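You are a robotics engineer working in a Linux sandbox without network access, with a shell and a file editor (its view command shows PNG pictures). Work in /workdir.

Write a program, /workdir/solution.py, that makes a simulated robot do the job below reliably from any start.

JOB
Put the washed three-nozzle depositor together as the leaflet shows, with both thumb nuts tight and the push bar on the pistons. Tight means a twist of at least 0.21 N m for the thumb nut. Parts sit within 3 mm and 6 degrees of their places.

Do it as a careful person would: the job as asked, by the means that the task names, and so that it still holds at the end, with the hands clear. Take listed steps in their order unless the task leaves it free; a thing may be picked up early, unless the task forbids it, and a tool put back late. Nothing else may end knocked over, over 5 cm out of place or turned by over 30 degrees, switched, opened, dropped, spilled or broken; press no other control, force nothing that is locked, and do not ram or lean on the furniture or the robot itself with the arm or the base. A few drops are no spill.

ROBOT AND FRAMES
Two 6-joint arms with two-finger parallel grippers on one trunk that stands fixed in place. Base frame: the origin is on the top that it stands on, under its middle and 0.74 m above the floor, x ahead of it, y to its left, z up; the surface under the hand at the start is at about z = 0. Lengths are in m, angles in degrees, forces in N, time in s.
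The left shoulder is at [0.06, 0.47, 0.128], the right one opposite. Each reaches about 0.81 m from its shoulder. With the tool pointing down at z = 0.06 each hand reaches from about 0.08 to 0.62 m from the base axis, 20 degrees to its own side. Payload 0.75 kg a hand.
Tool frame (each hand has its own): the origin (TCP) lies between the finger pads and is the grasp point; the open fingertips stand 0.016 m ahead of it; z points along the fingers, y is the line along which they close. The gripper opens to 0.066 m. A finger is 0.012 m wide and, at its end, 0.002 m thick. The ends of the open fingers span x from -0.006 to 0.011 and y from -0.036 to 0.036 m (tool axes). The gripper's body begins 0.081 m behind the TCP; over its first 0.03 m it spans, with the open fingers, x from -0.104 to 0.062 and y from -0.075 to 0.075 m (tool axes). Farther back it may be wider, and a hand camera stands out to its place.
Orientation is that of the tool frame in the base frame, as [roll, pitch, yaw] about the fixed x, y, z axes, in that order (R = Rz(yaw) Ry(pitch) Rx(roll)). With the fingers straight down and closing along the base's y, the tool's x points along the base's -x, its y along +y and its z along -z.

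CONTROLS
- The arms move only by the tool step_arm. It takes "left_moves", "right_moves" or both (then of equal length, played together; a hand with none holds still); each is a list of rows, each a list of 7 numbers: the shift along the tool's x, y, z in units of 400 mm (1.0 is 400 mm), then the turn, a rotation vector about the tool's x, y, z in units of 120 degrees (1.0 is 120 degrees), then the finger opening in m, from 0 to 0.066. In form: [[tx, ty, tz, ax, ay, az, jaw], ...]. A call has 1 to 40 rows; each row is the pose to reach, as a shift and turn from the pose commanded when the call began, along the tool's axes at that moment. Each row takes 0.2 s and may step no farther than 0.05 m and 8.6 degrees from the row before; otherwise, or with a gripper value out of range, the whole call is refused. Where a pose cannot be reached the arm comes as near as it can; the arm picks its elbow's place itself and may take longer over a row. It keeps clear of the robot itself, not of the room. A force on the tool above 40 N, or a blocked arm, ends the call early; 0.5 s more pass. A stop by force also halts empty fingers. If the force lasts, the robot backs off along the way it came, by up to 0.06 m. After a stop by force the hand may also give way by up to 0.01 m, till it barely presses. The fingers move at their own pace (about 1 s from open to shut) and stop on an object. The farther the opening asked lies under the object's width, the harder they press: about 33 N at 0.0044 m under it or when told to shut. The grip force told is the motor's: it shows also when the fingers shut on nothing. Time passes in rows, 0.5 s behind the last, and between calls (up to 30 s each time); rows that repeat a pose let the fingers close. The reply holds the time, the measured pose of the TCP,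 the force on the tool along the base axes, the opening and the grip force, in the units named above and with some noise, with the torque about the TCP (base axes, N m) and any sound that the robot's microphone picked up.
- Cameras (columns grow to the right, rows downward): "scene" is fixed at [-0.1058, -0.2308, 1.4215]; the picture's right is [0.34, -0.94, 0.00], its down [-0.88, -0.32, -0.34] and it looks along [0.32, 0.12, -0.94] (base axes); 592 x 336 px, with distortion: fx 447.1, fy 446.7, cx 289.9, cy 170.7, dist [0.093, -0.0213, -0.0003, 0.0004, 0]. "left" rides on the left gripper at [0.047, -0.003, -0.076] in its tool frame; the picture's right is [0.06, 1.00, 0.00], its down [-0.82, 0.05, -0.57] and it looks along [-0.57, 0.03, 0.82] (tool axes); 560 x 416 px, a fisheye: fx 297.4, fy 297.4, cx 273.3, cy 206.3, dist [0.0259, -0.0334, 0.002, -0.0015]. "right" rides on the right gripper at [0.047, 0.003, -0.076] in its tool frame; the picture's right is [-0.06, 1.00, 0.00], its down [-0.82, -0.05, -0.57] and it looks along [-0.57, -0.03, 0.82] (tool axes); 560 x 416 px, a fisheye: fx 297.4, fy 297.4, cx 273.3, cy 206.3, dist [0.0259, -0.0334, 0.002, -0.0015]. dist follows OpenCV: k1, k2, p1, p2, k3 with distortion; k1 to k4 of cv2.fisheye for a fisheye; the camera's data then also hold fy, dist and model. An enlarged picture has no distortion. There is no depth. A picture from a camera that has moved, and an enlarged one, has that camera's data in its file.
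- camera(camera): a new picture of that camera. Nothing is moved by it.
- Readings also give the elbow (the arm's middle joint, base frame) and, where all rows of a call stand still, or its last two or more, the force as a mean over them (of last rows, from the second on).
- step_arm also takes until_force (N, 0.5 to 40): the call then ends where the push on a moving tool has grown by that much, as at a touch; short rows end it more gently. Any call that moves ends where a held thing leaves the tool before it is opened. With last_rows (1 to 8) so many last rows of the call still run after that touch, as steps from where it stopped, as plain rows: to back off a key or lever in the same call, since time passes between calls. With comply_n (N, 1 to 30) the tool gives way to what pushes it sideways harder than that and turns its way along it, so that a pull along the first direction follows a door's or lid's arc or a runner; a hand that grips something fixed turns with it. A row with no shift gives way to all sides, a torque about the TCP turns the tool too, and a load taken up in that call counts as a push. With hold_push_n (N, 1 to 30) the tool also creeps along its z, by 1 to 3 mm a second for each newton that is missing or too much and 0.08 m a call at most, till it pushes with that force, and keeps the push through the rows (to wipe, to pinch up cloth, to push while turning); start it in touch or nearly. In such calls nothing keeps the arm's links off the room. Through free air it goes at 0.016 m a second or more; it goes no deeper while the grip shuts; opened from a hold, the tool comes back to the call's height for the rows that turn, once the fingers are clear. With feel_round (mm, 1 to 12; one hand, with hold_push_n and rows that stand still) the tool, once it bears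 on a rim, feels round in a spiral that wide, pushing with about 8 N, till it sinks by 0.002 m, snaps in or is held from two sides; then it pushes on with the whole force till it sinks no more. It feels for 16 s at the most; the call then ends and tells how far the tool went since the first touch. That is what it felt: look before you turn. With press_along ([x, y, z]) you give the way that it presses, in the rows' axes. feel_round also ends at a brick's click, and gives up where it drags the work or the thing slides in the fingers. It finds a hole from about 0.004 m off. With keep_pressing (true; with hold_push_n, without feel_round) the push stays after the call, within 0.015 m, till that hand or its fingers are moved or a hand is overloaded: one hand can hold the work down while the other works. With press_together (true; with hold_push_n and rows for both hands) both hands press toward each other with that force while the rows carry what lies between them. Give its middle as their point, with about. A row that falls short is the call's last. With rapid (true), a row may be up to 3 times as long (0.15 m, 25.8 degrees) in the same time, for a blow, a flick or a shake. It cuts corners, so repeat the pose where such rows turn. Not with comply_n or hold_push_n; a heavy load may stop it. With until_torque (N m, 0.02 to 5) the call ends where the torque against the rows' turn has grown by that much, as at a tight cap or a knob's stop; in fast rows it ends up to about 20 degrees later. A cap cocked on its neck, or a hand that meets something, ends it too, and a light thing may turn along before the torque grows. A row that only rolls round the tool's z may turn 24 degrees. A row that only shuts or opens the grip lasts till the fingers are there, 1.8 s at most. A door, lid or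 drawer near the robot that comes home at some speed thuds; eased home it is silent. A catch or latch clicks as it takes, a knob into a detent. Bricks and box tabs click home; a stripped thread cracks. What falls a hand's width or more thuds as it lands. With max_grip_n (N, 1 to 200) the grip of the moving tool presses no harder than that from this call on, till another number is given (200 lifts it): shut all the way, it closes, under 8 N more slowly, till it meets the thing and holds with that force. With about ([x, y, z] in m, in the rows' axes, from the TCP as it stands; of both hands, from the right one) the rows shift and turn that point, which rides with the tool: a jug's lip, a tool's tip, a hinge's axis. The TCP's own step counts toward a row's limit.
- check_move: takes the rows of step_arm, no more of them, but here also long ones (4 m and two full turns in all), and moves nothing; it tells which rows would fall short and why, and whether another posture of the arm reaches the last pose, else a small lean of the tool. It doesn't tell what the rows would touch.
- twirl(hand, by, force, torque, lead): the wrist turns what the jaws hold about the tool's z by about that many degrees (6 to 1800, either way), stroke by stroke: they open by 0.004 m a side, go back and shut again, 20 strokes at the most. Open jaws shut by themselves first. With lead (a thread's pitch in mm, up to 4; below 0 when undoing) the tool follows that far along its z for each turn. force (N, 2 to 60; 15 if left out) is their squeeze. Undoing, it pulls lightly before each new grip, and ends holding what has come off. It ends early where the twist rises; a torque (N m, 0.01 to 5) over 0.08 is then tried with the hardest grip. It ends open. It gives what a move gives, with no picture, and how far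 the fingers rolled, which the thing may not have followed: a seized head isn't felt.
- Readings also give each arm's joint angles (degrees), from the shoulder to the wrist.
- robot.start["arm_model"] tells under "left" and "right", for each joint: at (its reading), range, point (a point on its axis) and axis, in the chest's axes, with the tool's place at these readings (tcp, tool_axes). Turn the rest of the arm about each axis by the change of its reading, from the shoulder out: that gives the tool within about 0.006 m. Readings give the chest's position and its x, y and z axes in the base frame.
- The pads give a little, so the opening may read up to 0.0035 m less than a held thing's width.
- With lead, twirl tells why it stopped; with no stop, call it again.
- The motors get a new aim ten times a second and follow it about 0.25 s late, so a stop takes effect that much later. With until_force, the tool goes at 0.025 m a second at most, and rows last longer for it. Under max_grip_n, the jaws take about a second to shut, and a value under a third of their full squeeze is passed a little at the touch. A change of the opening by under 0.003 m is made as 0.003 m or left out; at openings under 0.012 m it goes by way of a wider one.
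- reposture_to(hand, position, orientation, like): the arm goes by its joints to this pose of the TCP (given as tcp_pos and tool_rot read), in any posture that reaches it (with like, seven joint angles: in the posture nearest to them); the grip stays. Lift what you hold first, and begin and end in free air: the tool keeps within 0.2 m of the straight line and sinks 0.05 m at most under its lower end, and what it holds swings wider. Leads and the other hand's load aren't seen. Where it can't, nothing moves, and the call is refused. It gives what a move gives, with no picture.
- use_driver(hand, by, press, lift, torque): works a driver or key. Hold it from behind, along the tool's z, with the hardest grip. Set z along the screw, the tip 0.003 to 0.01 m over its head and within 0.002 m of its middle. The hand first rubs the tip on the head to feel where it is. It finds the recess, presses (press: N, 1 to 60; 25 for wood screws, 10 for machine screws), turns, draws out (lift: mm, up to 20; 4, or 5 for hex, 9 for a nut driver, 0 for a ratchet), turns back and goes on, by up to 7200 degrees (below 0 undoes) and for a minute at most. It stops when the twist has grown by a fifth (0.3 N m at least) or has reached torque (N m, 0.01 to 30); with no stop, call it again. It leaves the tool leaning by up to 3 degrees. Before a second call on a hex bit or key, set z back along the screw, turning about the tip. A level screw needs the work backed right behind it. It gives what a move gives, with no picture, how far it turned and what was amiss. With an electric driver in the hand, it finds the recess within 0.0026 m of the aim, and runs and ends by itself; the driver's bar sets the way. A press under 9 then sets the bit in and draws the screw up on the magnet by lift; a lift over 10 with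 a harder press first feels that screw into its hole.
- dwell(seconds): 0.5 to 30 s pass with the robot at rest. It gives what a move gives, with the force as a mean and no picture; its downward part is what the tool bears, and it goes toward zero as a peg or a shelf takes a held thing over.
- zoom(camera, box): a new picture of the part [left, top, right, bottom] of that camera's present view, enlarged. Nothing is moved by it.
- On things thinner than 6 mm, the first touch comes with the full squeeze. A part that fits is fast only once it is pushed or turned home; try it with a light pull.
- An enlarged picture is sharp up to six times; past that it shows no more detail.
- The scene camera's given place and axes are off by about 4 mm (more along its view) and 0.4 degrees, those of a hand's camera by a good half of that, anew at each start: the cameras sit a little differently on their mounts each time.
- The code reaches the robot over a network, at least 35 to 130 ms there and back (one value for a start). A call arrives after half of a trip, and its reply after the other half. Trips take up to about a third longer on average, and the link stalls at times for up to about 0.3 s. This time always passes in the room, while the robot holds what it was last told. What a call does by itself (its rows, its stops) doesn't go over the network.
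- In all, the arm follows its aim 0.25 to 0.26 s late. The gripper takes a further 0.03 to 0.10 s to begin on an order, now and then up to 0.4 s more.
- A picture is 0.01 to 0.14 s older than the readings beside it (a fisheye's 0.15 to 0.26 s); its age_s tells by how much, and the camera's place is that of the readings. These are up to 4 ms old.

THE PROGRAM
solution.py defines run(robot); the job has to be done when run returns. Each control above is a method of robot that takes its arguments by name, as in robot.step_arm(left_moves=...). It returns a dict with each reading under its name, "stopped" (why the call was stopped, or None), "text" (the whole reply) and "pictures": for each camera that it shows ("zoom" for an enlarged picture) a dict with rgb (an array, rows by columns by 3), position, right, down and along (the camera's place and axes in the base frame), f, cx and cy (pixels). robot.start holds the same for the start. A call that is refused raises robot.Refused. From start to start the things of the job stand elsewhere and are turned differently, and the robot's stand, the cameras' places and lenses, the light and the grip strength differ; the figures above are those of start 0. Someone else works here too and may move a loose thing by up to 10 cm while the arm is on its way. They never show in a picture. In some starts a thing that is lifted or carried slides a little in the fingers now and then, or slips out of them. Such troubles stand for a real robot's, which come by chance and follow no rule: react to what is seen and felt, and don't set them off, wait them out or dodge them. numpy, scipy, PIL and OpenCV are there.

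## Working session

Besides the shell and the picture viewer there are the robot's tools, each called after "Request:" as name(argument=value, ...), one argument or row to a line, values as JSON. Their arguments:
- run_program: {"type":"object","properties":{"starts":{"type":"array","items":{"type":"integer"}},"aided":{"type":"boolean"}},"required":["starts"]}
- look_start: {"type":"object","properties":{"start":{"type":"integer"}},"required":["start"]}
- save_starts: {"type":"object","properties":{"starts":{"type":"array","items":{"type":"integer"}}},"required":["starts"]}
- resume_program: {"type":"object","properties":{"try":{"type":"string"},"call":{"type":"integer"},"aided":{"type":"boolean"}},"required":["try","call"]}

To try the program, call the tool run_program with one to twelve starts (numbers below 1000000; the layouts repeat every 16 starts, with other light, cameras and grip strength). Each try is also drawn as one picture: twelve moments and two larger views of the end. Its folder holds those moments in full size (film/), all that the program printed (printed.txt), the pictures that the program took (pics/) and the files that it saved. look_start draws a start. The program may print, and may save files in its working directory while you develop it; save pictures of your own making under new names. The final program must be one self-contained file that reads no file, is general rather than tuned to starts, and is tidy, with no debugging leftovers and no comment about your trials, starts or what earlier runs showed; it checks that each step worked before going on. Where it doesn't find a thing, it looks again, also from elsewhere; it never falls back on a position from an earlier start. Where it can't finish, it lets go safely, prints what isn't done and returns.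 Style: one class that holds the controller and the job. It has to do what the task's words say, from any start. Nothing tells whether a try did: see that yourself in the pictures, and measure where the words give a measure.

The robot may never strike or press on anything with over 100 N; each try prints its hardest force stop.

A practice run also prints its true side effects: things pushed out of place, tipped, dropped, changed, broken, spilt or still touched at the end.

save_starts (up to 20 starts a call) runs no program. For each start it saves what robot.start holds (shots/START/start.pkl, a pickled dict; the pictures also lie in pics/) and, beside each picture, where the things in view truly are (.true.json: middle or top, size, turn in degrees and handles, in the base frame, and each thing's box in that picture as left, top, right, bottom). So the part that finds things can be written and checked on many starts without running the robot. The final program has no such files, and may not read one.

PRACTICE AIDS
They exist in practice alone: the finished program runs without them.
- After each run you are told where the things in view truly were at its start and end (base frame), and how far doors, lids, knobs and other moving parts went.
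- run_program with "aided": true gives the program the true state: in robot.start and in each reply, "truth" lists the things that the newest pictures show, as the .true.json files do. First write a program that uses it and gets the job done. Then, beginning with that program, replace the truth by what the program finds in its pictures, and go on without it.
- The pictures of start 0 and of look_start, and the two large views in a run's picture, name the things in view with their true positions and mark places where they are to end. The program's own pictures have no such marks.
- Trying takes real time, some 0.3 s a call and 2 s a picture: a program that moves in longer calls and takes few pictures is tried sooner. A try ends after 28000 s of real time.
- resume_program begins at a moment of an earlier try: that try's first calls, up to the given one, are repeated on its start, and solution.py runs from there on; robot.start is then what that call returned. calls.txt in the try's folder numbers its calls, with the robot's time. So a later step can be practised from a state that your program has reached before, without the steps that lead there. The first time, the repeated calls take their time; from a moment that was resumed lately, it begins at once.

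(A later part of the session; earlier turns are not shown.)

```bash
cd /workdir/dev; cat a_geom.py b_parts.py
```

```text
import functools
import itertools
from types import SimpleNamespace as Record

import cv2
import numpy as np
from scipy.spatial import ConvexHull
from scipy.spatial.transform import Rotation

MM = 0.001
DEG = np.pi / 180
X, Y, Z = np.eye(3)


# ---------------------------------------------------------------- poses

def unit(v):
    v = np.asarray(v, float)
    return v / np.maximum(np.linalg.norm(v, axis=-1, keepdims=True), 1e-12)


def turn(vector):
    return cv2.Rodrigues(np.asarray(vector, float))[0]


def turn_vector(R):
    return Rotation.from_matrix(R).as_rotvec()


def pose(p=(0, 0, 0), R=np.eye(3)):
    T = np.eye(4)
    T[:3, :3], T[:3, 3] = R, p
    return T


def inverse(T):
    return pose(-T[:3, :3].T @ T[:3, 3], T[:3, :3].T)


def apply(T, points):
    return np.asarray(points, float) @ T[:3, :3].T + T[:3, 3]


def shifted(T, offset):
    return pose(T[:3, 3] + offset, T[:3, :3])


def nudged(T, step):
    """T moved by step[:3] and turned about its own origin by step[3:], both in the outer axes."""
    return pose(T[:3, 3] + step[:3], turn(step[3:]) @ T[:3, :3])


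def step_between(A, B):
    """The step with nudged(A, step) == B."""
    return np.r_[B[:3, 3] - A[:3, 3], turn_vector(B[:3, :3] @ A[:3, :3].T)]


def carried(a, b):
    """Takes a body's step about the point a to the same step about the point b."""
    rates = np.eye(6)
    rates[:3, 3:] = np.cross(np.eye(3), b - a).T
    return rates


def swing(a, b):
    """The shortest rotation that takes direction a to direction b."""
    axis = np.cross(a, b)
    if np.linalg.norm(axis) < 1e-9:
        axis = 1e-9 * unit(np.cross(a, X if abs(a[0]) < 0.9 else Y))
    return turn(unit(axis) * np.arctan2(np.linalg.norm(axis), np.dot(a, b)))


def angle(a, b):
    return float(np.arctan2(np.linalg.norm(np.cross(a, b)), np.dot(a, b)))


def flat_pose(x, y, yaw, z=0.0):
    return pose((x, y, z), turn(Z * yaw))


def yaw_of(T):
    return float(np.arctan2(T[1, 0], T[0, 0]))


# ---------------------------------------------------------------- shapes (drawn in mm)
# A shape is a table of short edge pieces, for fitting to pictures, and a list of convex
# solids, for occlusion and clearance. A row of the table holds the piece's middle, its
# span, the normals of its two faces, the direction out of its ink, the ink, and whether
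# it shows as an outline, as a crease or as both.

ANY, RED, BLUE, DARK, WHITE = range(5)
OUTLINE, CREASE = 1, 2


def edge_rows(a, b, n1, n2, out, ink, shows, spacing=2.5):
    count = np.ceil(np.linalg.norm(b - a, axis=1) / spacing - 0.013).astype(int).clip(0)
    i = np.repeat(np.arange(len(a)), count)
    along = (np.arange(len(i)) - (np.cumsum(count) - count)[i] + 0.5) / count[i]
    return np.column_stack([(a[i] + (b - a)[i] * along[:, None]) * MM, (b - a)[i] / count[i, None] * MM,
                            n1[i], n2[i], unit(out[i]), np.full(len(i), ink), np.full(len(i), shows)])


def rounded_rectangle(half_x, half_y, radius, centre=(0, 0)):
    a = np.concatenate([np.linspace(k, k + 1, 7) for k in range(4)]) * np.pi / 2
    normal = np.column_stack([np.cos(a), np.sin(a)])
    corner = np.repeat([[1, 1], [-1, 1], [-1, -1], [1, -1]], 7, axis=0) * [half_x - radius, half_y - radius]
    return corner + radius * normal + centre, normal


def circle(centre=(0, 0), hole=False, sides=48):
    """An outline of no size: the offsets of a profile round it are radii (negative ones for a hole)."""
    a = np.arange(sides) * 2 * np.pi / sides
    return np.tile(np.asarray(centre, float), (sides, 1)), np.column_stack([np.cos(a), np.sin(a)]) * (-1 if hole else 1)


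def sweep(outline, profile, ink=ANY, creases=(), hidden=(), spacing=2.5):
    """Edges of a wall with the profile [(offset, z), ...], from the bottom up, drawn round an outline."""
    points, normal = outline
    profile = np.asarray(profile, float)
    rings = [np.column_stack([points + offset * normal, np.full(len(points), z)]) for offset, z in profile]
    slopes = np.vstack([[1, 0], unit(np.diff(profile, axis=0)), [-1, 0]])
    between = unit(normal + np.roll(normal, -1, axis=0))
    faces = [np.column_stack([dz * between, np.full(len(points), -dr)]) for dr, dz in slopes]
    rows = []
    for k, ring in enumerate(rings):
        convex = slopes[k, 0] * slopes[k + 1, 1] - slopes[k, 1] * slopes[k + 1, 0] > 0
        piece = (ring, np.roll(ring, -1, axis=0), faces[k], faces[k + 1], faces[k] + faces[k + 1])
        if convex and k not in hidden:
            rows.append(edge_rows(*piece, ink, OUTLINE, spacing))
        if k in creases:
            rows.append(edge_rows(*piece, ANY, CREASE, spacing))
        if k and profile[k, 1] - profile[k - 1, 1] > 2 and np.cross(np.r_[ring[1, :2] - ring[0, :2], 0], faces[k][0])[2] < 0:
            before = np.roll(faces[k], 1, axis=0)
            rows.append(edge_rows(rings[k - 1], ring, before, faces[k], before + faces[k], ink, OUTLINE, spacing))
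    return np.vstack(rows)


def painted(radius, z, out, ink, facing=None):
    """The border of a painted band on a cylinder (out: +1 or -1 along z), or of a disc facing up."""
    radial = np.column_stack([circle()[1], np.zeros(48)])
    ring = radial * radius + Z * z
    between = unit(radial + np.roll(radial, -1, axis=0))
    normal = between if facing is None else np.tile(facing, (48, 1))
    away = np.tile(Z * out, (48, 1)) if facing is None else between * out
    return edge_rows(ring, np.roll(ring, -1, axis=0), normal, normal, away, ink, CREASE)


def polyhedron(corners, ink=ANY, shows=OUTLINE, spacing=2.5):
    corners = np.asarray(corners, float)
    hull = ConvexHull(corners)
    normals = hull.equations[:, :3]
    found = [(*np.delete(hull.simplices[i], k), i, j) for i in range(len(normals))
             for k, j in enumerate(hull.neighbors[i]) if i < j and normals[i] @ normals[j] < 0.9999]
    a, b, i, j = np.array(found).T
    return edge_rows(corners[a], corners[b], normals[i], normals[j], normals[i] + normals[j], ink, shows, spacing)


def solid(corners, holes=(), opaque=True):
    """A convex solid; holes are (x, y, radius) of bores along z."""
    corners = np.asarray(corners, float) * MM
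    planes = np.unique(ConvexHull(corners).equations.round(7), axis=0)
    centre = (corners.min(axis=0) + corners.max(axis=0)) / 2
    return Record(planes=planes, corners=corners, holes=np.reshape(holes, (-1, 3)) * MM, opaque=opaque,
                  centre=centre, radius=np.linalg.norm(corners - centre, axis=1).max())


def box(xs, ys, zs):
    return list(itertools.product(xs, ys, zs))


def cone(r0, z0, r1, z1, centre=(0, 0), sides=16):
    ring = circle(sides=sides)[1]
    return np.vstack([np.column_stack([ring * r + centre, np.full(sides, z)]) for r, z in ((r0, z0), (r1, z1))])


def slab(half_x, half_y, radius, z0, z1, centre=(0, 0)):
    points = rounded_rectangle(half_x, half_y, radius, centre)[0].reshape(4, 7, 2)[:, ::3].reshape(-1, 2)
    return [(x, y, z) for x, y in points for z in (z0, z1)]


def shape(name, edges, solids, round=False):
    corners = np.vstack([part.corners for part in solids])
    return Record(name=name, edges=np.vstack(edges), solids=solids, round=round, corners=corners, height=corners[:, 2].max())


def bevelled(z0, z1, bevel):
    return [(-bevel, z0), (0, z0 + bevel), (0, z1 - bevel), (-bevel, z1)]


def bore(radius, z0, z1, chamfer):
    return [(-radius - chamfer, z0), (-radius, z0 + chamfer), (-radius, z1 - chamfer), (-radius - chamfer, z1)]



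# ---------------------------------------------------------------- the parts
# Each stands on its origin, with z up, as it does in the finished depositor.

SEATS = (-56.0, 0.0, 56.0)
STUDS = (-102.3, 102.3)
DECK, STUD_TOP, BOARD_TOP = 62.0, 171.0, 8.0


def frame_shape():
    holes = [(x, 0, 12.4) for x in SEATS]
    edges = [sweep(rounded_rectangle(116, 28.4, 3.6), bevelled(53, DECK, 0.6))]
    edges += [sweep(circle((x, 0), True, 24), [(-13.3, 53), (-13.3, DECK)], creases=(1,)) for x in SEATS]
    solids = [solid(slab(116, 28.4, 3.6, 53, DECK), holes)]
    for x in STUDS:
        leg = [(x + a, b * half, z) for a in (-5.9, 5.9) for b in (-1, 1) for half, z in ((50, 11), (26.5, 53))]
        edges += [sweep(rounded_rectangle(13.2, 70, 2, (x, 0)), bevelled(0, 11, 1)), polyhedron(leg),
                  sweep(circle((x, 0)), [(4, DECK + 5), (4, STUD_TOP - 1.9), (3, STUD_TOP)], hidden=(0,))]
        solids += [solid(slab(13.2, 70, 2, 0, 11, (x, 0))), solid(leg), solid(cone(4, DECK, 4, STUD_TOP, (x, 0))),
                   solid(cone(7.5, DECK, 7.5, DECK + 5, (x, 0)))]
    return shape("frame", edges, solids)


def plate_shape():
    holes = [(x, 0, 16.2) for x in SEATS] + [(x, 0, 4.9) for x in STUDS]
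    edges = [sweep(rounded_rectangle(116, 26, 7.7), bevelled(0, 8, 0.5), RED)]
    edges += [sweep(circle((x, 0), True, 24), bore(r, 0, 8, 1), RED, creases=(3,)) for x, _, r in holes]
    return shape("clamp plate", edges, [solid(slab(116, 26, 7.7, 0, 8), holes)])


def bar_shape():
    edges = [sweep(rounded_rectangle(82, 14, 10), bevelled(0, 14, 0.8), DARK)]
    edges += [sweep(circle((x, 0), True, 24), bore(4.6, 0, 14, 1.5), DARK, creases=(3,)) for x in SEATS]
    return shape("push bar", edges, [solid(slab(82, 14, 10, 0, 14), [(x, 0, 4.6) for x in SEATS])])


def nozzle_shape():
    edges = [sweep(circle(), [(5.4, 0), (11.6, 30)], hidden=(1,)),
             sweep(circle(), [(15, 30), (15, 40), (13, 44)], creases=(2,)), painted(9, 44, 1, ANY, Z)]
    solids = [solid(cone(15, 30, 15, 40)), solid(cone(15, 40, 13, 44)), solid(cone(5.4, 0, 11.6, 30))]
    return shape("nozzle", edges, solids, round=True)


def barrel_shape():
    edges = [sweep(circle(), [(19.2, 0), (20, 0.8), (20, 79.2), (19.2, 80)]),
             painted(16.5, 0, 1, ANY, -Z), painted(16.5, 80, 1, ANY, Z)]
    for low, high in ((1.8, 6.8), (19.5, 20.5), (39.5, 40.5), (59.5, 60.5), (73.2, 78.2)):
        edges += [painted(20, low, -1, RED), painted(20, high, 1, RED)]
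    return shape("barrel", edges, [solid(cone(20, 0, 20, 80), [(0, 0, 15.5)])], round=True)


def piston_shape():
    edges = [sweep(circle(), [(13, 0), (15, 3), (15, 15), (14, 16)], WHITE),
             painted(15, 9.2, -1, RED), painted(15, 10.5, 1, RED),
             sweep(circle(), [(5.5, 16), (5.5, 118)], hidden=(0,), creases=(1,)),
             sweep(circle(), [(4.2, 118), (4.2, 127), (1.8, 132)], hidden=(0,))]
    solids = [solid(cone(15, 0, 15, 16)), solid(cone(5.5, 16, 5.5, 118)), solid(cone(4.2, 118, 4, 132))]
    return shape("piston", edges, solids, round=True)


def nut_shape():
    edges = [sweep(circle(), [(13.5, 5), (14.5, 6), (14.5, 16), (13.5, 17)], DARK),
             sweep(circle(), [(8, 0), (8, 5)], DARK, hidden=(1,)),
             sweep(circle(hole=True), [(-4.3, 0), (-4.3, 17)], creases=(1,), hidden=(0, 1))]
    return shape("thumb nut", edges, [solid(cone(15, 5, 15, 17)), solid(cone(8, 0, 8, 5))], round=True)


RACK = [(x, -12.0) for x in (-61.7, 0, 61.7)]


def left_drainer_shape():
    edges = [sweep(rounded_rectangle(100, 110, 12), bevelled(0, BOARD_TOP, 1), BLUE),
             sweep(rounded_rectangle(95, 21, 2, (0, -12)), bevelled(42, 48, 0.7))]
    solids = [solid(slab(100, 110, 12, 0, BOARD_TOP)), solid(slab(95, 21, 2, 42, 48, (0, -12)), [(x, y, 12.4) for x, y in RACK])]
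    solids += [solid(box((x - 4, x + 4), (-33, 9), (BOARD_TOP, 42))) for x in (-91, 91)]
    solids += [solid(cone(3.5, BOARD_TOP, 3.5, 16, (x, -78))) for x in (-40, 40)]
    for x in (-67, 0, 67):
        edges.append(sweep(circle((x, 68), False, 24), [(14.5, BOARD_TOP), (14.5, 13), (12.5, 16)], hidden=(0,), creases=(2,)))
        solids.append(solid(cone(14.5, BOARD_TOP, 14.5, 16, (x, 68))))
    return shape("barrel drainer", edges, solids)


def right_drainer_shape():
    edges = [sweep(rounded_rectangle(125, 110, 12), bevelled(0, BOARD_TOP, 1), BLUE)]
    solids = [solid(slab(125, 110, 12, 0, BOARD_TOP))]
    for x in (-70, 0, 70):
        edges.append(sweep(circle((x, 72), False, 24), [(19, BOARD_TOP), (19, 18)], hidden=(0,), creases=(1,)))
        solids.append(solid(cone(19, BOARD_TOP, 19, 18, (x, 72)), [(x, 72, 16)]))
    return shape("piston drainer", edges, solids)


def leaflet_shape():
    board = [(x, y + d, z) for x in (-210, 210) for y, z in ((-90, 4), (30, 265)) for d in (0, 3)]
    return shape("leaflet", [polyhedron(board)], [solid(board + box((-210, 210), (-96.5, 96.5), (0, 4)))])


FRAME, PLATE, BAR = frame_shape(), plate_shape(), bar_shape()
NOZZLE, BARREL, PISTON, NUT = nozzle_shape(), barrel_shape(), piston_shape(), nut_shape()
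LEFT_DRAINER, RIGHT_DRAINER, LEAFLET = left_drainer_shape(), right_drainer_shape(), leaflet_shape()

# The hand, in the tool's axes. A finger's y is counted from its gripping plane.
TIP, PAD_MIDDLE, WIDE_OPEN = 16.0, 3.4, 66.0
FINGER = [box((-1.3, 8.3), (0, 2.2), (TIP,)) + box((-19, 18), (5, 25), (-33,)),
          box((-19, 18), (5, 25), (-33,)) + box((-24, 29), (6, 26), (-46, -58)) + box((-20, 20), (8, 42), (-81,))]
FINGER_OUTLINE = [((8.55, 2.23, TIP), (16.33, 21.51, -25), (1, 1, 1)), ((8.1, 0, TIP), (-1.3, 0, TIP), (0, -1, 1)),
                  ((-1.3, 0, TIP), (-23.6, 6.24, -45), (-1, -1, 0))]


@functools.lru_cache(maxsize=64)
def hand_shape(opening):
    """What a hand's camera sees of its own hand at an opening in mm."""
    edges, solids = [], [solid(box((-22, 22), (-75, 75), (-115, -71)))]
    for side in (-1, 1):
        solids += [solid((np.array(piece) + Y * opening / 2) * (1, side, 1)) for piece in FINGER]
        a, b, out = np.array(FINGER_OUTLINE).transpose(1, 0, 2)
        a, b = (a + 0.1 * (b - a) + Y * opening / 2) * (1, side, 1), (b - 0.1 * (b - a) + Y * opening / 2) * (1, side, 1)
        out = out * (1, side, 1)
        edges.append(edge_rows(a, b, out, -out, out, DARK, OUTLINE, 1.0))
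    return shape("hand", edges, solids)


def hand_balls(opening):
    """Balls that fill the hand: rows of x, y, z, radius and the gap that each should keep."""
    balls = [(x, y, -98, 17) for x in (-5, 5) for y in (-39, -13, 13, 39)]
    balls += [(x, 0, -105, 24) for x in (-40, -60, -82)] + [(42, 0, -88, 20)] + [(0, 0, z, 35) for z in (-140, -170, -200)]
    for side in (-1, 1):
        balls += [(x, side * (opening / 2 + 26), -90, 16) for x in (-5, 5)]
        for depth in (1.3, 4, 8, 13, 20, 29, 41, 55, 70):
            radius = min(1.1 + 0.185 * depth, 11)
            near = 8.5 + 0.19 * depth if depth < 50 else 30
            balls += [(x, side * (opening / 2 + 0.1 * depth + radius), TIP - depth, radius)
                      for x in np.linspace(max(-1.3 - 0.366 * depth, -24) + radius, near - radius, 3)]
    balls = np.array(balls)
    return np.column_stack([balls, np.interp(TIP - balls[:, 2], (0, 30, 100, 200), (1.5, 2.5, 5, 12))]) * MM
```

```bash
cd /workdir/dev; cat c_vision.py d_arm.py
```

```text
# ---------------------------------------------------------------- pictures

INKS = np.array([[0, 0, 0], [0.7, -1.4, 0.7], [-0.6, 0, 0.6], [-1 / 3, -1 / 3, -1 / 3], [0.4, 0.2, 0.4]], np.float32)


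def view_of(picture):
    """An enlarged (pinhole) picture, brought to a common brightness."""
    rgb = picture["rgb"].astype(np.float32)
    rgb *= 170 / np.clip(np.percentile(rgb[::4, ::4].mean(axis=2), 85), 90, 230)
    return Record(rgb=cv2.GaussianBlur(rgb, (0, 0), 0.8), f=picture["f"], fields={},
                  centre=np.array([picture["cx"], picture["cy"]]) - 0.5, size=np.array(rgb.shape[1::-1]))


def project(view, camera, points):
    local = (points - camera[:3, 3]) @ camera[:3, :3]
    return local[..., :2] / np.maximum(local[..., 2:], 1e-4) * view.f + view.centre, local[..., 2]


def rays(view, camera, pixels):
    pixels = np.asarray(pixels, float)
    return unit(np.concatenate([(pixels - view.centre) / view.f, np.ones_like(pixels[..., :1])], -1)) @ camera[:3, :3].T


def blocked(eye, points, bodies):
    """Which points are hidden from the eye by the solids of these (pose, solids) pairs."""
    hidden = np.zeros(len(points), bool)
    for T, solids in bodies:
        start = (eye - T[:3, 3]) @ T[:3, :3]
        span = (points - eye) @ T[:3, :3]
        length = np.linalg.norm(span, axis=1)
        way = span / length[:, None]
        for part in solids:
            to_centre = part.centre - start
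            near = np.flatnonzero(~hidden & (to_centre @ to_centre - (way @ to_centre).clip(0, length) ** 2 < part.radius ** 2))
            if not (part.opaque and len(near)):
                continue
            rate = way[near] @ part.planes[:, :3].T
            rate[np.abs(rate) < 1e-9] = 1e-9
            at = -(part.planes[:, :3] @ start + part.planes[:, 3] + 0.3 * MM) / rate
            enter = np.where(rate < 0, at, 0).max(axis=1)
            leave = np.minimum(np.where(rate > 0, at, 9).min(axis=1), length[near] - 2 * MM)
            hit = enter < leave
            for x, y, radius in part.holes:
                hit &= np.maximum(*(np.linalg.norm(start[:2] + way[near, :2] * t[:, None] - (x, y), axis=1)
                                    for t in (enter, leave))) > radius + 0.3 * MM
            hidden[near[hit]] = True
    return hidden


def visible_edges(view, camera, T, edges, bodies, pitch=5.0, most=420):
    """The rows of an edge table that show in the view, thinned out, and a weight for each."""
    sight = unit((camera[:3, 3] - T[:3, 3]) @ T[:3, :3] - edges[:, :3])
    f1, f2 = (sight * edges[:, 6:9]).sum(axis=1), (sight * edges[:, 9:12]).sum(axis=1)
    shows = edges[:, 16].astype(int)
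    index = np.flatnonzero((f1 * f2 < 0) & (shows & OUTLINE > 0) | (np.minimum(f1, f2) > 0.1) & (shows & CREASE > 0))
    points = apply(T, edges[index, :3])
    at, depth = project(view, camera, points)
    keep = (depth > 0.01) & (at > 3).all(axis=1) & (at < view.size - 4).all(axis=1)
    keep[keep] = ~blocked(camera[:3, 3], points[keep], bodies)
    index, at = index[keep], at[keep]
    length = np.linalg.norm(project(view, camera, apply(T, edges[index, :3] + edges[index, 3:6]))[0] - at, axis=1)
    share = np.minimum(length / max(pitch, length.sum() / most), 1)
    index = index[np.diff(np.floor(np.cumsum(share) + 0.5), prepend=0) > 0]
    return index


def edge_normals(view, camera, T, rows):
    """Places, pixels and outward normals in the picture of edge rows."""
    points = apply(T, rows[:, :3])
    at = project(view, camera, points)[0]
    along = unit(project(view, camera, points + 0.01 * rows[:, 3:6] @ T[:3, :3].T)[0] - at)
    out = project(view, camera, points + 0.1 * MM * rows[:, 12:15] @ T[:3, :3].T)[0] - at
    normal = along[:, ::-1] * [1, -1]
    return points, at, normal * np.where((normal * out).sum(axis=1) < 0, -1, 1)[:, None]


def direction_fields(view, blur):
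    """For each ink, at half size: where edges run which way, as cosine and sine of twice the angle."""
    if 0 not in view.fields:
        gx, gy = (cv2.Sobel(view.rgb, cv2.CV_32F, *order, scale=1 / 8) for order in ((1, 0), (0, 1)))
        layers = []
        for ink, mix in enumerate(INKS):
            if ink in (RED, BLUE):
                x, y = gx @ mix, gy @ mix
                xx, xy, yy = x * x, x * y, y * y
            else:
                if ink != ANY:
                    layers.append(layers[ANY])
                    continue
                mean = np.full(3, 1 / 3, np.float32)
                xx, xy, yy = (gx * gx) @ mean, (gx * gy) @ mean, (gy * gy) @ mean
            norm = xx + yy + 30
            layers.append(cv2.resize(np.dstack([(xx - yy) / norm, 2 * xy / norm]), None, fx=0.5, fy=0.5, interpolation=cv2.INTER_AREA))
        view.fields[0] = layers
    if blur not in view.fields:
        padded = [cv2.copyMakeBorder(cv2.GaussianBlur(layer, (0, 0), blur / 2), 1, 1, 1, 1, cv2.BORDER_CONSTANT, value=0)
                  for layer in view.fields[0]]
        view.fields[blur] = np.stack(padded) * np.float32(np.hypot(1, blur / 2))
    return view.fields[blur]


def edge_agreement(view, pixels, normal, ink, blur):
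    """How well edges of the picture lie at the pixels (..., n, 2) and across the normals."""
    fields = direction_fields(view, blur)
    rows, columns = fields.shape[1:3]
    u = np.clip(pixels[..., 0] * 0.5 + 1.25, 0, columns - 1).astype(np.int32)
    v = np.clip(pixels[..., 1] * 0.5 + 1.25, 0, rows - 1).astype(np.int32)
    found = fields.reshape(-1, 2).view(np.complex64)[:, 0].take((ink * rows + v) * columns + u)
    nx, ny = normal[..., 0].astype(np.float32), normal[..., 1].astype(np.float32)
    return found.real * (nx * nx - ny * ny) + found.imag * (2 * nx * ny)


def edge_profiles(view, at, normal, ink, reach):
    """Strength of an edge of the right ink at each step along the normals, and its exact place where it peaks."""
    steps = np.arange(-reach - 2, reach + 3, dtype=np.float32)
    line = at[:, None] + normal[:, None] * steps[:, None]
    along = normal[:, None, ::-1] * [1, -1]
    colour = sum(cv2.remap(view.rgb, (line + k * along).astype(np.float32), None, cv2.INTER_LINEAR,
                           borderMode=cv2.BORDER_REPLICATE) for k in (-1.5, 0, 1.5)) / 3
    change = (colour[:, 2:] - colour[:, :-2]) / 2
    strength = np.where((ink == ANY)[:, None], np.sqrt((change ** 2).mean(axis=2)),
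                        -np.einsum("nsc,nc->ns", change, INKS[ink]))
    before, here, after = strength[:, :-2], strength[:, 1:-1], strength[:, 2:]
    peak = (here > before) & (here >= after) & (here > 1.2)
    place = steps[2:-2] + np.where(peak, 0.5 * (before - after) / np.minimum(before - 2 * here + after, -1e-6), 0)
    return np.where(peak, here ** 2 / (here ** 2 + 16), 0), place



def pixel_rates(view, camera, origin, points):
    """How the pixels of points move (n, 2, 6) with a step of the body that carries them."""
    local = (points - camera[:3, 3]) @ camera[:3, :3]
    slope = local[:, :2] / local[:, 2:]
    shift = (camera[:3, :2].T - slope[:, :, None] * camera[:3, 2]) * (view.f / local[:, 2, None, None])
    return np.concatenate([shift, np.cross((points - origin)[:, None], shift)], axis=2)


def root_of(covariance):
    values, vectors = np.linalg.eigh(covariance)
    return vectors * np.sqrt(values.clip(1e-14))


def searched(view, camera, T, rows, root, rng):
    """The likeliest pose round T, as a step in units of the root of its covariance."""
    points, at, normal = edge_normals(view, camera, T, rows)
    rates = (pixel_rates(view, camera, T[:3, 3], points) @ root).astype(np.float32)
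    across = np.einsum("na,nak->nk", normal, rates)
    stiffness = across.T @ across / len(rows)
    spread = np.sqrt(np.trace(stiffness))
    if spread < 1.2:
        return np.zeros(6)
    at, ink = at.astype(np.float32), rows[:, 15].astype(np.int32)
    blurs = [blur for blur in (10, 10, 5, 5) if blur < 0.8 * spread] + [2.5, 2.5]
    tries = rng.normal(size=(int(np.clip(spread * 150, 500, 5000)), 6)) * 1.2
    for blur in blurs:
        pixels = at + (tries.astype(np.float32) @ rates.reshape(-1, 6).T).reshape(len(tries), -1, 2)
        score = edge_agreement(view, pixels, normal, ink, blur).mean(axis=1) - 0.004 * (tries ** 2).sum(axis=1)
        best = tries[np.argsort(-score)[:int(6 * blur)]]
        scatter = root_of(np.linalg.inv(stiffness / (0.4 * blur) ** 2 + 4 * np.eye(6)))
        children = np.repeat(best, 24, axis=0)
        tries = np.vstack([best, children + rng.normal(size=children.shape) @ scatter.T])
    return best[0]


def fit(view, camera, guess, covariance, form, bodies, rng):
    """The pose of a shape in a view, from a guess of that covariance; None if too little of it shows."""
    def shown(T, most):
        return form.edges[visible_edges(view, camera, T, form.edges, bodies + [(T, form.solids)], most=most)]

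    rows = shown(guess, 140)
    if len(rows) < 10:
        return None
    root = root_of(covariance)
    step = searched(view, camera, guess, rows, root, rng)
    for reach, sigma, anew in ((6, 3.0, True), (4, 2.0, False), (3, 1.2, True), (3, 1.0, False), (3, 0.9, False)):
        T = nudged(guess, root @ step)
        rows = shown(T, 400) if anew else rows
        if len(rows) < 10:
            return None
        points, at, normal = edge_normals(view, camera, T, rows)
        strength, place = edge_profiles(view, at, normal, rows[:, 15].astype(int), reach)
        weights = strength * np.exp(-0.5 * (place / sigma) ** 2)
        weight, miss = weights.max(axis=1), place[np.arange(len(rows)), weights.argmax(axis=1)]
        rates = np.einsum("na,nak->nk", normal, pixel_rates(view, camera, T[:3, 3], points))
        weighed = rates.T * weight / (2 * sigma ** 2)
        information, pull = weighed @ rates, weighed @ miss
        step = step + np.linalg.solve(root.T @ information @ root + np.eye(6), root.T @ pull - step)
    return Record(pose=nudged(guess, root @ step), seen_at=T, information=information, pull=pull,
                  support=weight.mean(), count=len(rows), surprise=np.linalg.norm(step))


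def camera_pose(picture):
    u, _, vt = np.linalg.svd(np.column_stack([picture["right"], picture["down"], picture["along"]]))
    return pose(picture["position"], u @ vt)


def zoom_box(lens, middle, half):
    """A strip of a fisheye picture whose enlargement, a square as wide as the strip, is that window of slopes."""
    ends = np.array([middle - (half, 0), middle + (half, 0)])
    radius = np.maximum(np.linalg.norm(ends, axis=1, keepdims=True), 1e-6)
    pixels = ends / radius * np.arctan(radius) * lens["f"] + (lens["cx"], lens["cy"])
    height, width = lens["rgb"].shape[:2]
    row = np.clip(pixels[:, 1].mean(), 12, height - 12)
    left = np.clip(pixels[0, 0], 0, width - 100)
    return [int(left), int(row - 12), int(np.clip(pixels[1, 0], left + 100, width)), int(row + 12)]


# ---------------------------------------------------------------- the arms
# Joints: waist, shoulder, elbow, forearm roll, wrist pitch, wrist roll. These functions take arrays of any shape.

UPPER_ARM, FOREARM, WRIST_TO_TOOL, KINK = 0.3059, 0.30, 0.20, 11.31 * DEG
LOWEST = np.array([-150, -95, 23, -168, 12, -170]) * DEG
HIGHEST = np.array([150, 66, 150, 168, 121, 170]) * DEG
TOOL_AXES = np.array([[0.0, 0, 1], [0, 1, 0], [-1, 0, 0]])
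DOWN = np.diag([-1.0, 1, -1])
NO_MOVE = np.array([0.04, 0.08, 0.08, 0.1, 0.1, 0.15]) * DEG


def about(axis, angles):
    angles = np.asarray(angles, float)[..., None, None]
    cross = np.cross(np.eye(3), axis)
    return np.eye(3) + np.sin(angles) * cross + (1 - np.cos(angles)) * (cross @ cross)


def poses(p, R):
    T = np.zeros(np.broadcast_shapes(np.shape(p)[:-1], R.shape[:-2]) + (4, 4))
    T[..., :3, :3], T[..., :3, 3], T[..., 3, 3] = R, p, 1
    return T


def linkage(shoulder, q):
    """The tool's pose, the elbow, the wrist and the joints' axes."""
    waist = about(Z, q[..., 0])
    elbow = shoulder + (waist @ about(Y, q[..., 1] + KINK))[..., 2] * UPPER_ARM
    forearm = waist @ about(Y, q[..., 1] + q[..., 2] - np.pi / 2) @ about(X, q[..., 3])
    wrist = elbow + forearm[..., 0] * FOREARM
    R = forearm @ about(Y, q[..., 4]) @ about(X, q[..., 5]) @ TOOL_AXES
    axes = np.stack([waist[..., 2], waist[..., 1], waist[..., 1], forearm[..., 0], forearm[..., 1], R[..., 2]], axis=-2)
    return Record(tool=poses(wrist + R[..., 2] * WRIST_TO_TOOL, R), elbow=elbow, wrist=wrist, axes=axes)


def joints_for(shoulder, T):
    """The joints that put the tool at T; beyond its reach the arm comes out straight, which is past its limits."""
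    x, y, z = np.moveaxis(T[..., :3, 3] - T[..., :3, 2] * WRIST_TO_TOOL - shoulder, -1, 0)
    bend = np.arccos(np.clip((x * x + y * y + z * z - UPPER_ARM ** 2 - FOREARM ** 2) / (2 * UPPER_ARM * FOREARM), -1, 1))
    waist, elbow = np.arctan2(y, x), bend + KINK
    lean = np.arctan2(np.hypot(x, y), z) - np.arctan2(FOREARM * np.sin(bend), UPPER_ARM + FOREARM * np.cos(bend)) - KINK
    M = about(Y, np.pi / 2 - lean - elbow) @ about(Z, -waist) @ T[..., :3, :3] @ TOOL_AXES.T
    return np.stack([waist, lean, elbow, np.arctan2(M[..., 1, 0], -M[..., 2, 0]), np.arccos(M[..., 0, 0].clip(-1, 1)),
                     np.arctan2(M[..., 0, 1], M[..., 0, 2])], axis=-1)


def gravity_torques(shoulder, arm):
    """What the arm's weight puts on each joint, in N m."""
    hand = arm.tool[..., :3, 3] - 0.1 * arm.tool[..., :3, 2] - 0.02 * arm.tool[..., :3, 0]
    upper, fore = 0.7 * arm.elbow + 0.3 * shoulder, 0.4 * arm.elbow + 0.6 * arm.wrist
    at_wrist = 0.9 * (hand - arm.wrist)
    at_elbow = 0.9 * (hand - arm.elbow) + 0.75 * (fore - arm.elbow)
    at_shoulder = 0.9 * (hand - shoulder) + 0.75 * (fore - shoulder) + 0.8 * (upper - shoulder)
    moments = np.stack([at_shoulder, at_shoulder, at_elbow, at_wrist, at_wrist, at_wrist], axis=-2)
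    return (np.cross(moments, -9.8 * Z) * arm.axes).sum(axis=-1)


def friction_lag(shoulder, q):
    """How far each joint stays behind its command."""
    load = abs(gravity_torques(shoulder, linkage(shoulder, q))[1])
    return np.array([0.1, 0.42 + 0.08 * load, 0.42, 0.18, 0.24, 0.16]) * DEG


def strain(q):
    """A cost for postures near the joints' limits; infinite beyond them."""
    room = np.minimum(q - LOWEST, HIGHEST - q)
    cost = ((1 - room / (np.array([10, 10, 22, 50, 16, 20]) * DEG)).clip(0) ** 2).sum(axis=-1)
    return np.where(room.min(axis=-1) < 0, np.inf, cost + 0.1 * q[..., 3] ** 2 + 0.02 * q[..., 5] ** 2)


def body_balls(shoulder, q, balls):
    """The balls of a hand, given in its tool's axes, and of its forearm, placed in the world."""
    arm = linkage(shoulder, q)
    centres = balls[:, :3] @ np.swapaxes(arm.tool[..., :3, :3], -1, -2) + arm.tool[..., None, :3, 3]
    along = np.linspace(0.15, 1, 6)[:, None]
    forearm = arm.wrist[..., None, :] * (1 - along) + arm.elbow[..., None, :] * along
    return np.concatenate([centres, forearm], axis=-2), np.vstack([balls[:, 3:], np.tile([0.035, 0.015], (6, 1))])


def gaps(points, T, form, within):
    """Distances from points to a shape, good where they are less than within."""
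    local = (points.reshape(-1, 3) - T[:3, 3]) @ T[:3, :3]
    distance = np.full(len(local), 1.0)
    near = np.flatnonzero(((local > form.corners.min(axis=0) - within) & (local < form.corners.max(axis=0) + within)).all(axis=1))
    for part in form.solids if len(near) else ():
        distance[near] = np.minimum(distance[near], (part.planes[:, :3] @ local[near].T + part.planes[:, 3:]).max(axis=0))
    return distance.reshape(points.shape[:-1])


def rows_needed(shoulder, a, b, shift, rotation):
    """Into how many steps the way between two postures must be cut to keep each under a shift and a rotation."""
    tools = linkage(shoulder, np.linspace(a, b, 5)).tool
    steps = np.array([step_between(A, B) for A, B in zip(tools, tools[1:])])
    return 1 + int(4 * max(np.linalg.norm(steps[:, :3], axis=1).max() / shift, np.linalg.norm(steps[:, 3:], axis=1).max() / rotation))


def rows_between(shoulder, a, b):
    return list(np.linspace(a, b, 1 + rows_needed(shoulder, a, b, 0.048, 8.4 * DEG))[1:])


def eased(a, b, shoulder):
    """Postures from a to b that slow down toward the end, where the arm would else cut the corner."""
    count = rows_needed(shoulder, a, b, 0.04, 7.6 * DEG)
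    steps = np.r_[0.5, np.ones(count - 1), 0.4, 0.1]
    return [a + (b - a) * share for share in np.cumsum(steps) / steps.sum()]
```

```bash
cd /workdir/dev; cat f_grips.py g_core.py
```

```text
# ---------------------------------------------------------------- ways to hold the parts

def grips_for(width, opening, top, pinches, tilts, offset=PAD_MIDDLE):
    """Grips across a part's y. A pinch is (x, z) on the part, how deep it lies in the fingers, and a cost."""
    grips = []
    for (x, z, depth, cost), tilt in itertools.product(pinches, np.radians(tilts)):
        R = turn(Y * tilt) @ DOWN
        tool = pose((np.array([x, 0, z]) - R @ (offset, 0, TIP - depth)) * MM, R)
        back = depth + (top - z) * np.cos(tilt) + 0.5 * width * abs(np.sin(tilt)) + 10
        grips.append(Record(number=len(grips), tool=tool, pinch=np.array([offset, 0, TIP - depth]) * MM, back=back * MM,
                            width=width * MM, opening=opening * MM, cost=cost + 0.8 * tilt ** 2 - 0.1 * tilt))
    return grips


def balls_of(form):
    """Balls that stand for a carried part: its solids' middles and rims."""
    points = form.edges[:, :3]
    points = points[np.unique((points / 0.012).round(), axis=0, return_index=True)[1]]
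    return np.column_stack([points, np.full(len(points), 2 * MM), np.full(len(points), 2 * MM)])


GRIPS = {
    "frame": grips_for(57, 66, 62, [(x, 56, 8, abs(x) / 100) for x in (-28, -14, 0, 14, 28)], (-30, -15, 0, 15, 30)),
    "nozzle": grips_for(30, 46, 44, [(0, 36, 4, 0), (0, 38, 3, 0.3)], range(-75, 76, 15)),
    "barrel": grips_for(40, 58, 80, [(0, 64, 8, 0), (0, 48, 7, 0.2)], range(-90, 91, 15)),
    "clamp plate": grips_for(52, 66, 8, [(0, 4, 7, 0)], range(-40, 41, 10)),
    "thumb nut": grips_for(30, 46, 17, [(0, 11, 4, 0)], range(-60, 61, 15), offset=0),
    "piston": grips_for(11, 32, 132, [(0, 104, 8, 0), (0, 96, 4, 0.2), (0, 60, 4, 0.4)], range(-90, 91, 15)),
    "push bar": grips_for(28, 48, 14, [(0, 8, 6, 0)], range(-40, 41, 10)),
}


def spins_of(form):
    """The turns about its own z that leave a shape as it was."""
    return poses(np.zeros(3), about(Z, np.radians(np.arange(0, 360, 15 if form.round else 180))))


def spread_of(shift, tilt):
    """A covariance from standard deviations in mm and degrees."""
    return np.diag(np.r_[np.broadcast_to(shift, 3) * MM, np.broadcast_to(tilt, 3) * DEG] ** 2)


def axial_pose(foot, axis):
    """The pose of a round part, with its x in the upright plane through its axis."""
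    side = unit(np.cross(Z, axis)) if angle(axis, Z) % np.pi > 1e-3 else Y
    side = unit(side - axis * (side @ axis))
    return pose(foot, np.column_stack([np.cross(side, axis), side, axis]))


def squeezed(form, T, grip):
    """A part's pose in the tool's axes once the fingers have shut on it and drawn it to their middle."""
    pinched = apply(inverse(T), grip.pinch) * (not form.round, 0, 1)
    axis = T[:3, 2] if form.round else T[:3, 1]
    R = swing(axis, unit(axis * (1, 0, 1)) if form.round else Y * np.sign(axis[1])) @ T[:3, :3]
    return pose(apply(T, pinched) * (1, 0, 1) - R @ pinched, R)


# ---------------------------------------------------------------- the controller and the job

PILLARS = shape("robot", [np.zeros((0, 17))], [solid(cone(45, 0, 45, 700))] + [
    solid(cone(r, 0, r, z, (60, y))) for y in (-470, 470) for r, z in ((112, 22), (70, 160))])
MODEL_ERROR = spread_of(0.2, 0.1)
DRIFT = spread_of(1.2, 0.25)
SEEN, WELL_SEEN = 0.36, 0.52


class DepositorJob:
    """One Kalman filter holds the errors of the arms and cameras and the poses of all things.

    A thing's pose is kept in its parent's axes: the world's, a tool's or the frame's.
    """

    def __init__(self, robot):
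        self.robot = robot
        self.rng = np.random.default_rng(0)
        self.covariance = np.zeros((0, 0))
        self.nodes, self.things = [], []
        self.left, self.right = self.arms = [self.new_arm(name, robot.start) for name in ("left", "right")]
        self.at_rest = True

    # ------------------------------------------------------------ what is where

    def new_slot(self, covariance):
        start = len(self.covariance)
        self.covariance = np.pad(self.covariance, (0, len(covariance)))
        self.covariance[start:, start:] = covariance
        return slice(start, len(self.covariance))

    def new_node(self, form, T, covariance, parent=None):
        self.nodes.append(Record(slot=self.new_slot(covariance), form=form, pose=T, parent=parent, seated=False))
        return self.nodes[-1]

    def new_arm(self, name, start):
        """Its errors are the joints' offsets, their sag under load, and a drift of the tool that is left over."""
        offsets, sag = np.array([1.3, 1.5, 1.5, 3, 2.5, 2.5]) * DEG, np.array([0, 0.1, 0.15, 0.5, 0.5, 0]) * DEG
        picture = start["pictures"][name]
        arm = Record(name=name, slot=self.new_slot(np.diag(np.r_[offsets ** 2, sag ** 2, np.diag(DRIFT)])), errors=np.zeros(18),
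                     shoulder=np.add(start["chest position"], start["arm_model"][name]["point"][1]),
                     lag=np.zeros(6), jaw=WIDE_OPEN * MM, held=None, lens=picture)
        self.read(arm, start)
        arm.q_seen = arm.q
        arm.mount = inverse(linkage(arm.shoulder, arm.q).tool) @ camera_pose(picture)
        arm.camera = self.new_node(None, arm.mount, spread_of(2.5, 0.3), arm)
        arm.hand = self.new_node(hand_shape(WIDE_OPEN), np.eye(4), np.zeros((6, 6)), arm)
        return arm

    def new_thing(self, form, T, covariance):
        self.things.append(self.new_node(form, T, covariance))
        return self.things[-1]

    def assume(self, thing, T, covariance, parent=None):
        """Forget what was known of a thing and take it to be at T in its parent's axes."""
        thing.pose, thing.parent = T, parent
        self.covariance[thing.slot], self.covariance[:, thing.slot] = 0, 0
        self.covariance[thing.slot, thing.slot] = covariance

    def true_joints(self, arm, q):
        return q + arm.errors[:6] + arm.errors[6:12] * gravity_torques(arm.shoulder, linkage(arm.shoulder, q))

    def joints(self, arm, T):
        """What the joints read when the tool is truly at T."""
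        q = joints_for(arm.shoulder, poses(T[..., :3, 3] - arm.errors[12:15], turn(-arm.errors[15:]) @ T[..., :3, :3]))
        beyond = q[..., 2:3] < KINK + 1e-6
        return np.where(beyond, q, 2 * q - self.true_joints(arm, q))

    def located(self, node):
        """The world pose of a tool or a thing, and how it steps with the filter's state."""
        rates = np.zeros((6, len(self.covariance)))
        if hasattr(node, "shoulder"):
            links = linkage(node.shoulder, self.true_joints(node, node.q))
            pivots = np.array([node.shoulder, node.shoulder, links.elbow] + [links.wrist] * 3)
            jacobian = np.vstack([np.cross(links.axes, links.tool[:3, 3] - pivots).T, links.axes.T])
            rates[:, node.slot] = np.hstack([jacobian, jacobian * gravity_torques(node.shoulder, links), np.eye(6)])
            return nudged(links.tool, node.errors[12:]), rates
        outer, rates = (np.eye(4), rates) if node.parent is None else self.located(node.parent)
        T = outer @ node.pose
        rates = carried(outer[:3, 3], T[:3, 3]) @ rates
        rates[:, node.slot] += np.kron(np.eye(2), outer[:3, :3])
        return T, rates

    def where(self, node):
        return self.located(node)[0]

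    def seen_from(self, arm, thing):
        """The camera's pose, the thing's pose, and how the second steps against the first with the state."""
        (camera, camera_rates), (T, rates) = self.located(arm.camera), self.located(thing)
        return camera, T, rates - carried(camera[:3, 3], T[:3, 3]) @ camera_rates

    def absorb(self, arm, thing, found):
        """Update the filter with a fit of the thing in a picture from this arm."""
        in_camera = inverse(self.where(arm.camera)) @ found.seen_at
        damping = np.linalg.inv(np.eye(6) + found.information @ MODEL_ERROR)
        information, pull = damping @ found.information, damping @ found.pull
        total = np.zeros(len(self.covariance))
        for _ in range(3):
            camera, T, rates = self.seen_from(arm, thing)
            reach = self.covariance @ rates.T
            gain = reach @ np.linalg.inv(np.eye(6) + information @ rates @ reach)
            change = gain @ (pull + information @ (step_between(T, camera @ in_camera) + rates @ total)) - total
            total += change
            for each in self.arms:
                each.errors += change[each.slot]
            for node in self.nodes:
                node.pose = nudged(node.pose, change[node.slot])
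        self.covariance -= gain @ information @ reach.T
        self.covariance = (self.covariance + self.covariance.T) / 2

    # ------------------------------------------------------------ looking

    def view(self, arm, points, margin=0.08):
        """An enlarged picture that holds the points, taken once the arm is still."""
        if not self.at_rest:
            self.take(self.robot.dwell(seconds=0.5))
            self.at_rest = True
        local = apply(inverse(self.where(arm.camera)), points)
        slopes = local[:, :2] / np.maximum(local[:, 2:], 0.02)
        low, high = np.maximum(slopes.min(axis=0), (-1.3, -1.6)), np.minimum(slopes.max(axis=0), (1.3, 0.8))
        box = zoom_box(arm.lens, (low + high) / 2, np.clip((high - low).max() / 2 + margin, 0.22, 1.1))
        picture = self.robot.zoom(camera=arm.name, box=box)["pictures"]["zoom"]
        arm.q = joints_for(arm.shoulder, camera_pose(picture) @ inverse(arm.mount))
        kept = np.exp(-(np.linalg.norm((arm.q - arm.q_seen) * (1, 1, 1, 0.5, 0.5, 0.3)) / 0.6) ** 2 - 0.002)
        drift = slice(arm.slot.stop - 6, arm.slot.stop)
        self.covariance[drift] *= kept
        self.covariance[:, drift] *= kept
        self.covariance[drift, drift] += (1 - kept ** 2) * DRIFT
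        arm.errors[12:] *= kept
        arm.q_seen = arm.q
        arm.hand.form = hand_shape(round(arm.opening / MM))
        return view_of(picture)

    def bodies(self, arm, but=None):
        return [(self.where(node), node.form.solids) for node in self.things + [arm.hand] if node is not but]

    def measure(self, view, arm, thing, slacks=(0,)):
        """Fit a thing in the view, letting it have shifted by each slack in turn till it fits well.

        Gives how well it fits, or None if too little of it is in sight.
        """
        camera, T, rates = self.seen_from(arm, thing)
        best, bodies = None, self.bodies(arm, thing)
        for slack in slacks:
            loosened = self.covariance.copy()
            loosened[thing.slot, thing.slot] += slack
            found = fit(view, camera, T, rates @ loosened @ rates.T + MODEL_ERROR, thing.form, bodies, self.rng)
            if found and (best is None or found.support > best[0].support + 0.06):
                best = found, loosened
            if best and best[0].support > WELL_SEEN:
                break
        if best and best[0].support > SEEN:
            self.covariance = best[1]
            self.absorb(arm, thing, best[0])
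        return best and best[0].support

    def slacks(self, thing):
        """How a thing may have shifted unseen: a little, or a good deal."""
        if thing.parent in self.arms:
            to_origin = carried(thing.grip.pinch, thing.pose[:3, 3])
            slack = to_origin @ spread_of((1, 0.2, 1), (0.4, 1.5, 0.4)) @ to_origin.T
        elif thing.seated or angle(thing.pose[:3, 2], Z) < 3 * DEG:
            slack = spread_of((1, 1, 0.3), (0.1, 0.1, 0.5))
        else:
            slack = spread_of((1, 1, 0.5), 1.2)
        return 0.25 * slack, 4 * slack, 36 * slack

    def look(self, arm, things, points=None):
        """Take a picture of the things and fit them in turn; tells for each whether it was seen."""
        if points is None:
            points = np.vstack([apply(self.where(thing), thing.form.corners) for thing in things])
        view = self.view(arm, points)
        for landmark in self.things:
            if landmark.form in (LEFT_DRAINER, RIGHT_DRAINER, FRAME) and landmark not in things and landmark.parent is None:
                self.measure(view, arm, landmark, (0.04 * self.slacks(landmark)[0],))
        return [(self.measure(view, arm, thing, self.slacks(thing)) or 0) > SEEN for thing in things]

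    # ------------------------------------------------------------ moving

    def read(self, arm, reply):
        R = Rotation.from_euler("xyz", reply[arm.name + "_tool_rot"], degrees=True).as_matrix()
        arm.q = joints_for(arm.shoulder, pose(reply[arm.name + "_tcp_pos"], R))
        arm.opening, arm.force = reply[arm.name + "_width"], np.array(reply[arm.name + "_force"])

    def take(self, reply):
        for arm in self.arms:
            self.read(arm, reply)
        self.at_rest = False
        return reply["stopped"]

    def play(self, arm, path, **options):
        """Send the joints through the path, each led by its friction; gives why it stopped, if it did."""
        aims, lead, before = [arm.q + arm.lag], arm.lag, arm.q
        for q in path:
            moves = np.abs(q - before) > NO_MOVE
            lead = np.where(moves, np.sign(q - before) * friction_lag(arm.shoulder, q), lead)
            before = np.where(moves, q, before)
            aims += rows_between(arm.shoulder, aims[-1], before + lead)
        for first in range(0, len(aims) - 1, 40):
            tools = linkage(arm.shoulder, np.array(aims[first:first + 41])).tool
            rows = [[*map(float, T[:3, 3] / 0.4), *map(float, turn_vector(T[:3, :3]) / (120 * DEG)), arm.jaw]
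                    for T in inverse(tools[0]) @ tools[1:]]
            stopped = self.take(self.robot.step_arm(**{arm.name + "_moves": rows}, **options))
            if stopped:
                arm.lag = np.zeros(6)
                return stopped
        arm.lag = lead
        return None

    def line(self, arm, goal, step=0.008, **options):
        """Move the tool straight to its true goal."""
        start = self.where(arm)
        way = step_between(start, goal)
        count = int(max(np.linalg.norm(way[:3]) / step, np.linalg.norm(way[3:]) / (3 * DEG))) + 1
        path = self.joints(arm, np.array([nudged(start, way * k / count) for k in range(count + 1)]))
        return self.play(arm, (path[1:] + arm.q - path[0]).clip(LOWEST - 4 * DEG, HIGHEST + 4 * DEG), **options)

    def settle(self, arm, goal, point, tolerance, tries=4):
        """Bring a point of the tool to where the goal has it, within a tolerance along each world axis."""
        for _ in range(tries):
            if (np.abs(apply(goal, point) - apply(self.where(arm), point)) < tolerance).all():
                return True
            self.line(arm, goal)
        return False

    def grip(self, arm, opening):
        arm.jaw = float(opening)
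        self.take(self.robot.step_arm(**{arm.name + "_moves": [[0.0] * 6 + [arm.jaw]]}))

    def clearance(self, arm, q, balls, extra=0.0, ignore=()):
        """For postures q: the gap to the table and to each thing, in units of the gap that should be kept."""
        centres, sizes = body_balls(arm.shoulder, self.true_joints(arm, q), balls)
        radius, wanted = sizes[:, 0], sizes[:, 1] + extra
        distances = [centres[..., 2], np.where(radius < 0.03, gaps(centres, np.eye(4), PILLARS, 0.09), 1)]
        distances += [gaps(centres, self.where(thing), thing.form, 0.09) for thing in self.things
                      if thing.parent is not arm and thing not in ignore]
        return np.stack([((distance - radius) / wanted).min(axis=-1) for distance in distances], axis=-1)

    def raised(self, arm, q, level):
        """The posture with the tool lifted to that level, drawn in where the arm is too short for it."""
        T = linkage(arm.shoulder, q).tool
        if T[2, 3] >= level:
            return q
        T[2, 3] = level
        wrist = T[:3, 3] - T[:3, 2] * WRIST_TO_TOOL - arm.shoulder
        room = np.sqrt(max(0.597 ** 2 - wrist[2] ** 2, 0.01))
        T[:2, 3] -= wrist[:2] * max(0, 1 - room / np.linalg.norm(wrist[:2]))
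        return joints_for(arm.shoulder, T).clip(LOWEST, HIGHEST)

    def travel(self, arm, goal):
        """Go to a posture over the top of whatever is in the way."""
        balls = hand_balls(max(arm.opening, arm.jaw) / MM)
        if arm.held:
            load = balls_of(arm.held.form)
            balls = np.vstack([balls, np.column_stack([apply(arm.held.pose, load[:, :3]), load[:, 3:]])])
        best = None
        for level in (0, 0.1, 0.15, 0.2, 0.25, 0.3, 0.35, 0.4):
            corners = [arm.q, self.raised(arm, arm.q, level), self.raised(arm, goal, level), goal]
            legs = [np.linspace(a, b, 2 + int(np.abs(b - a).max() / (2 * DEG))) for a, b in zip(corners, corners[1:])]
            points = linkage(arm.shoulder, np.vstack(legs)).tool[:, :3, 3]
            from_ends = np.minimum(*(np.linalg.norm(points - points[k], axis=1) for k in (0, -1)))
            room = self.clearance(arm, np.vstack(legs), balls, np.minimum(0.25 * from_ends, 0.02)[:, None]).min(axis=1)
            score = min(room.min(), room[0], room[-1], 1) - level
            if best is None or score > best[0]:
                best = score, corners
            if room.min() >= min(room[0], room[-1], 1):
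                break
        corners = best[1]
        path = [q for a, b in zip(corners, corners[1:]) if np.abs(b - a).max() > 0 for q in eased(a, b, arm.shoulder)]
        stopped = self.play(arm, path) if path else None
        if stopped:
            raise RuntimeError(f"the {arm.name} arm was stopped on its way: {stopped}")
```

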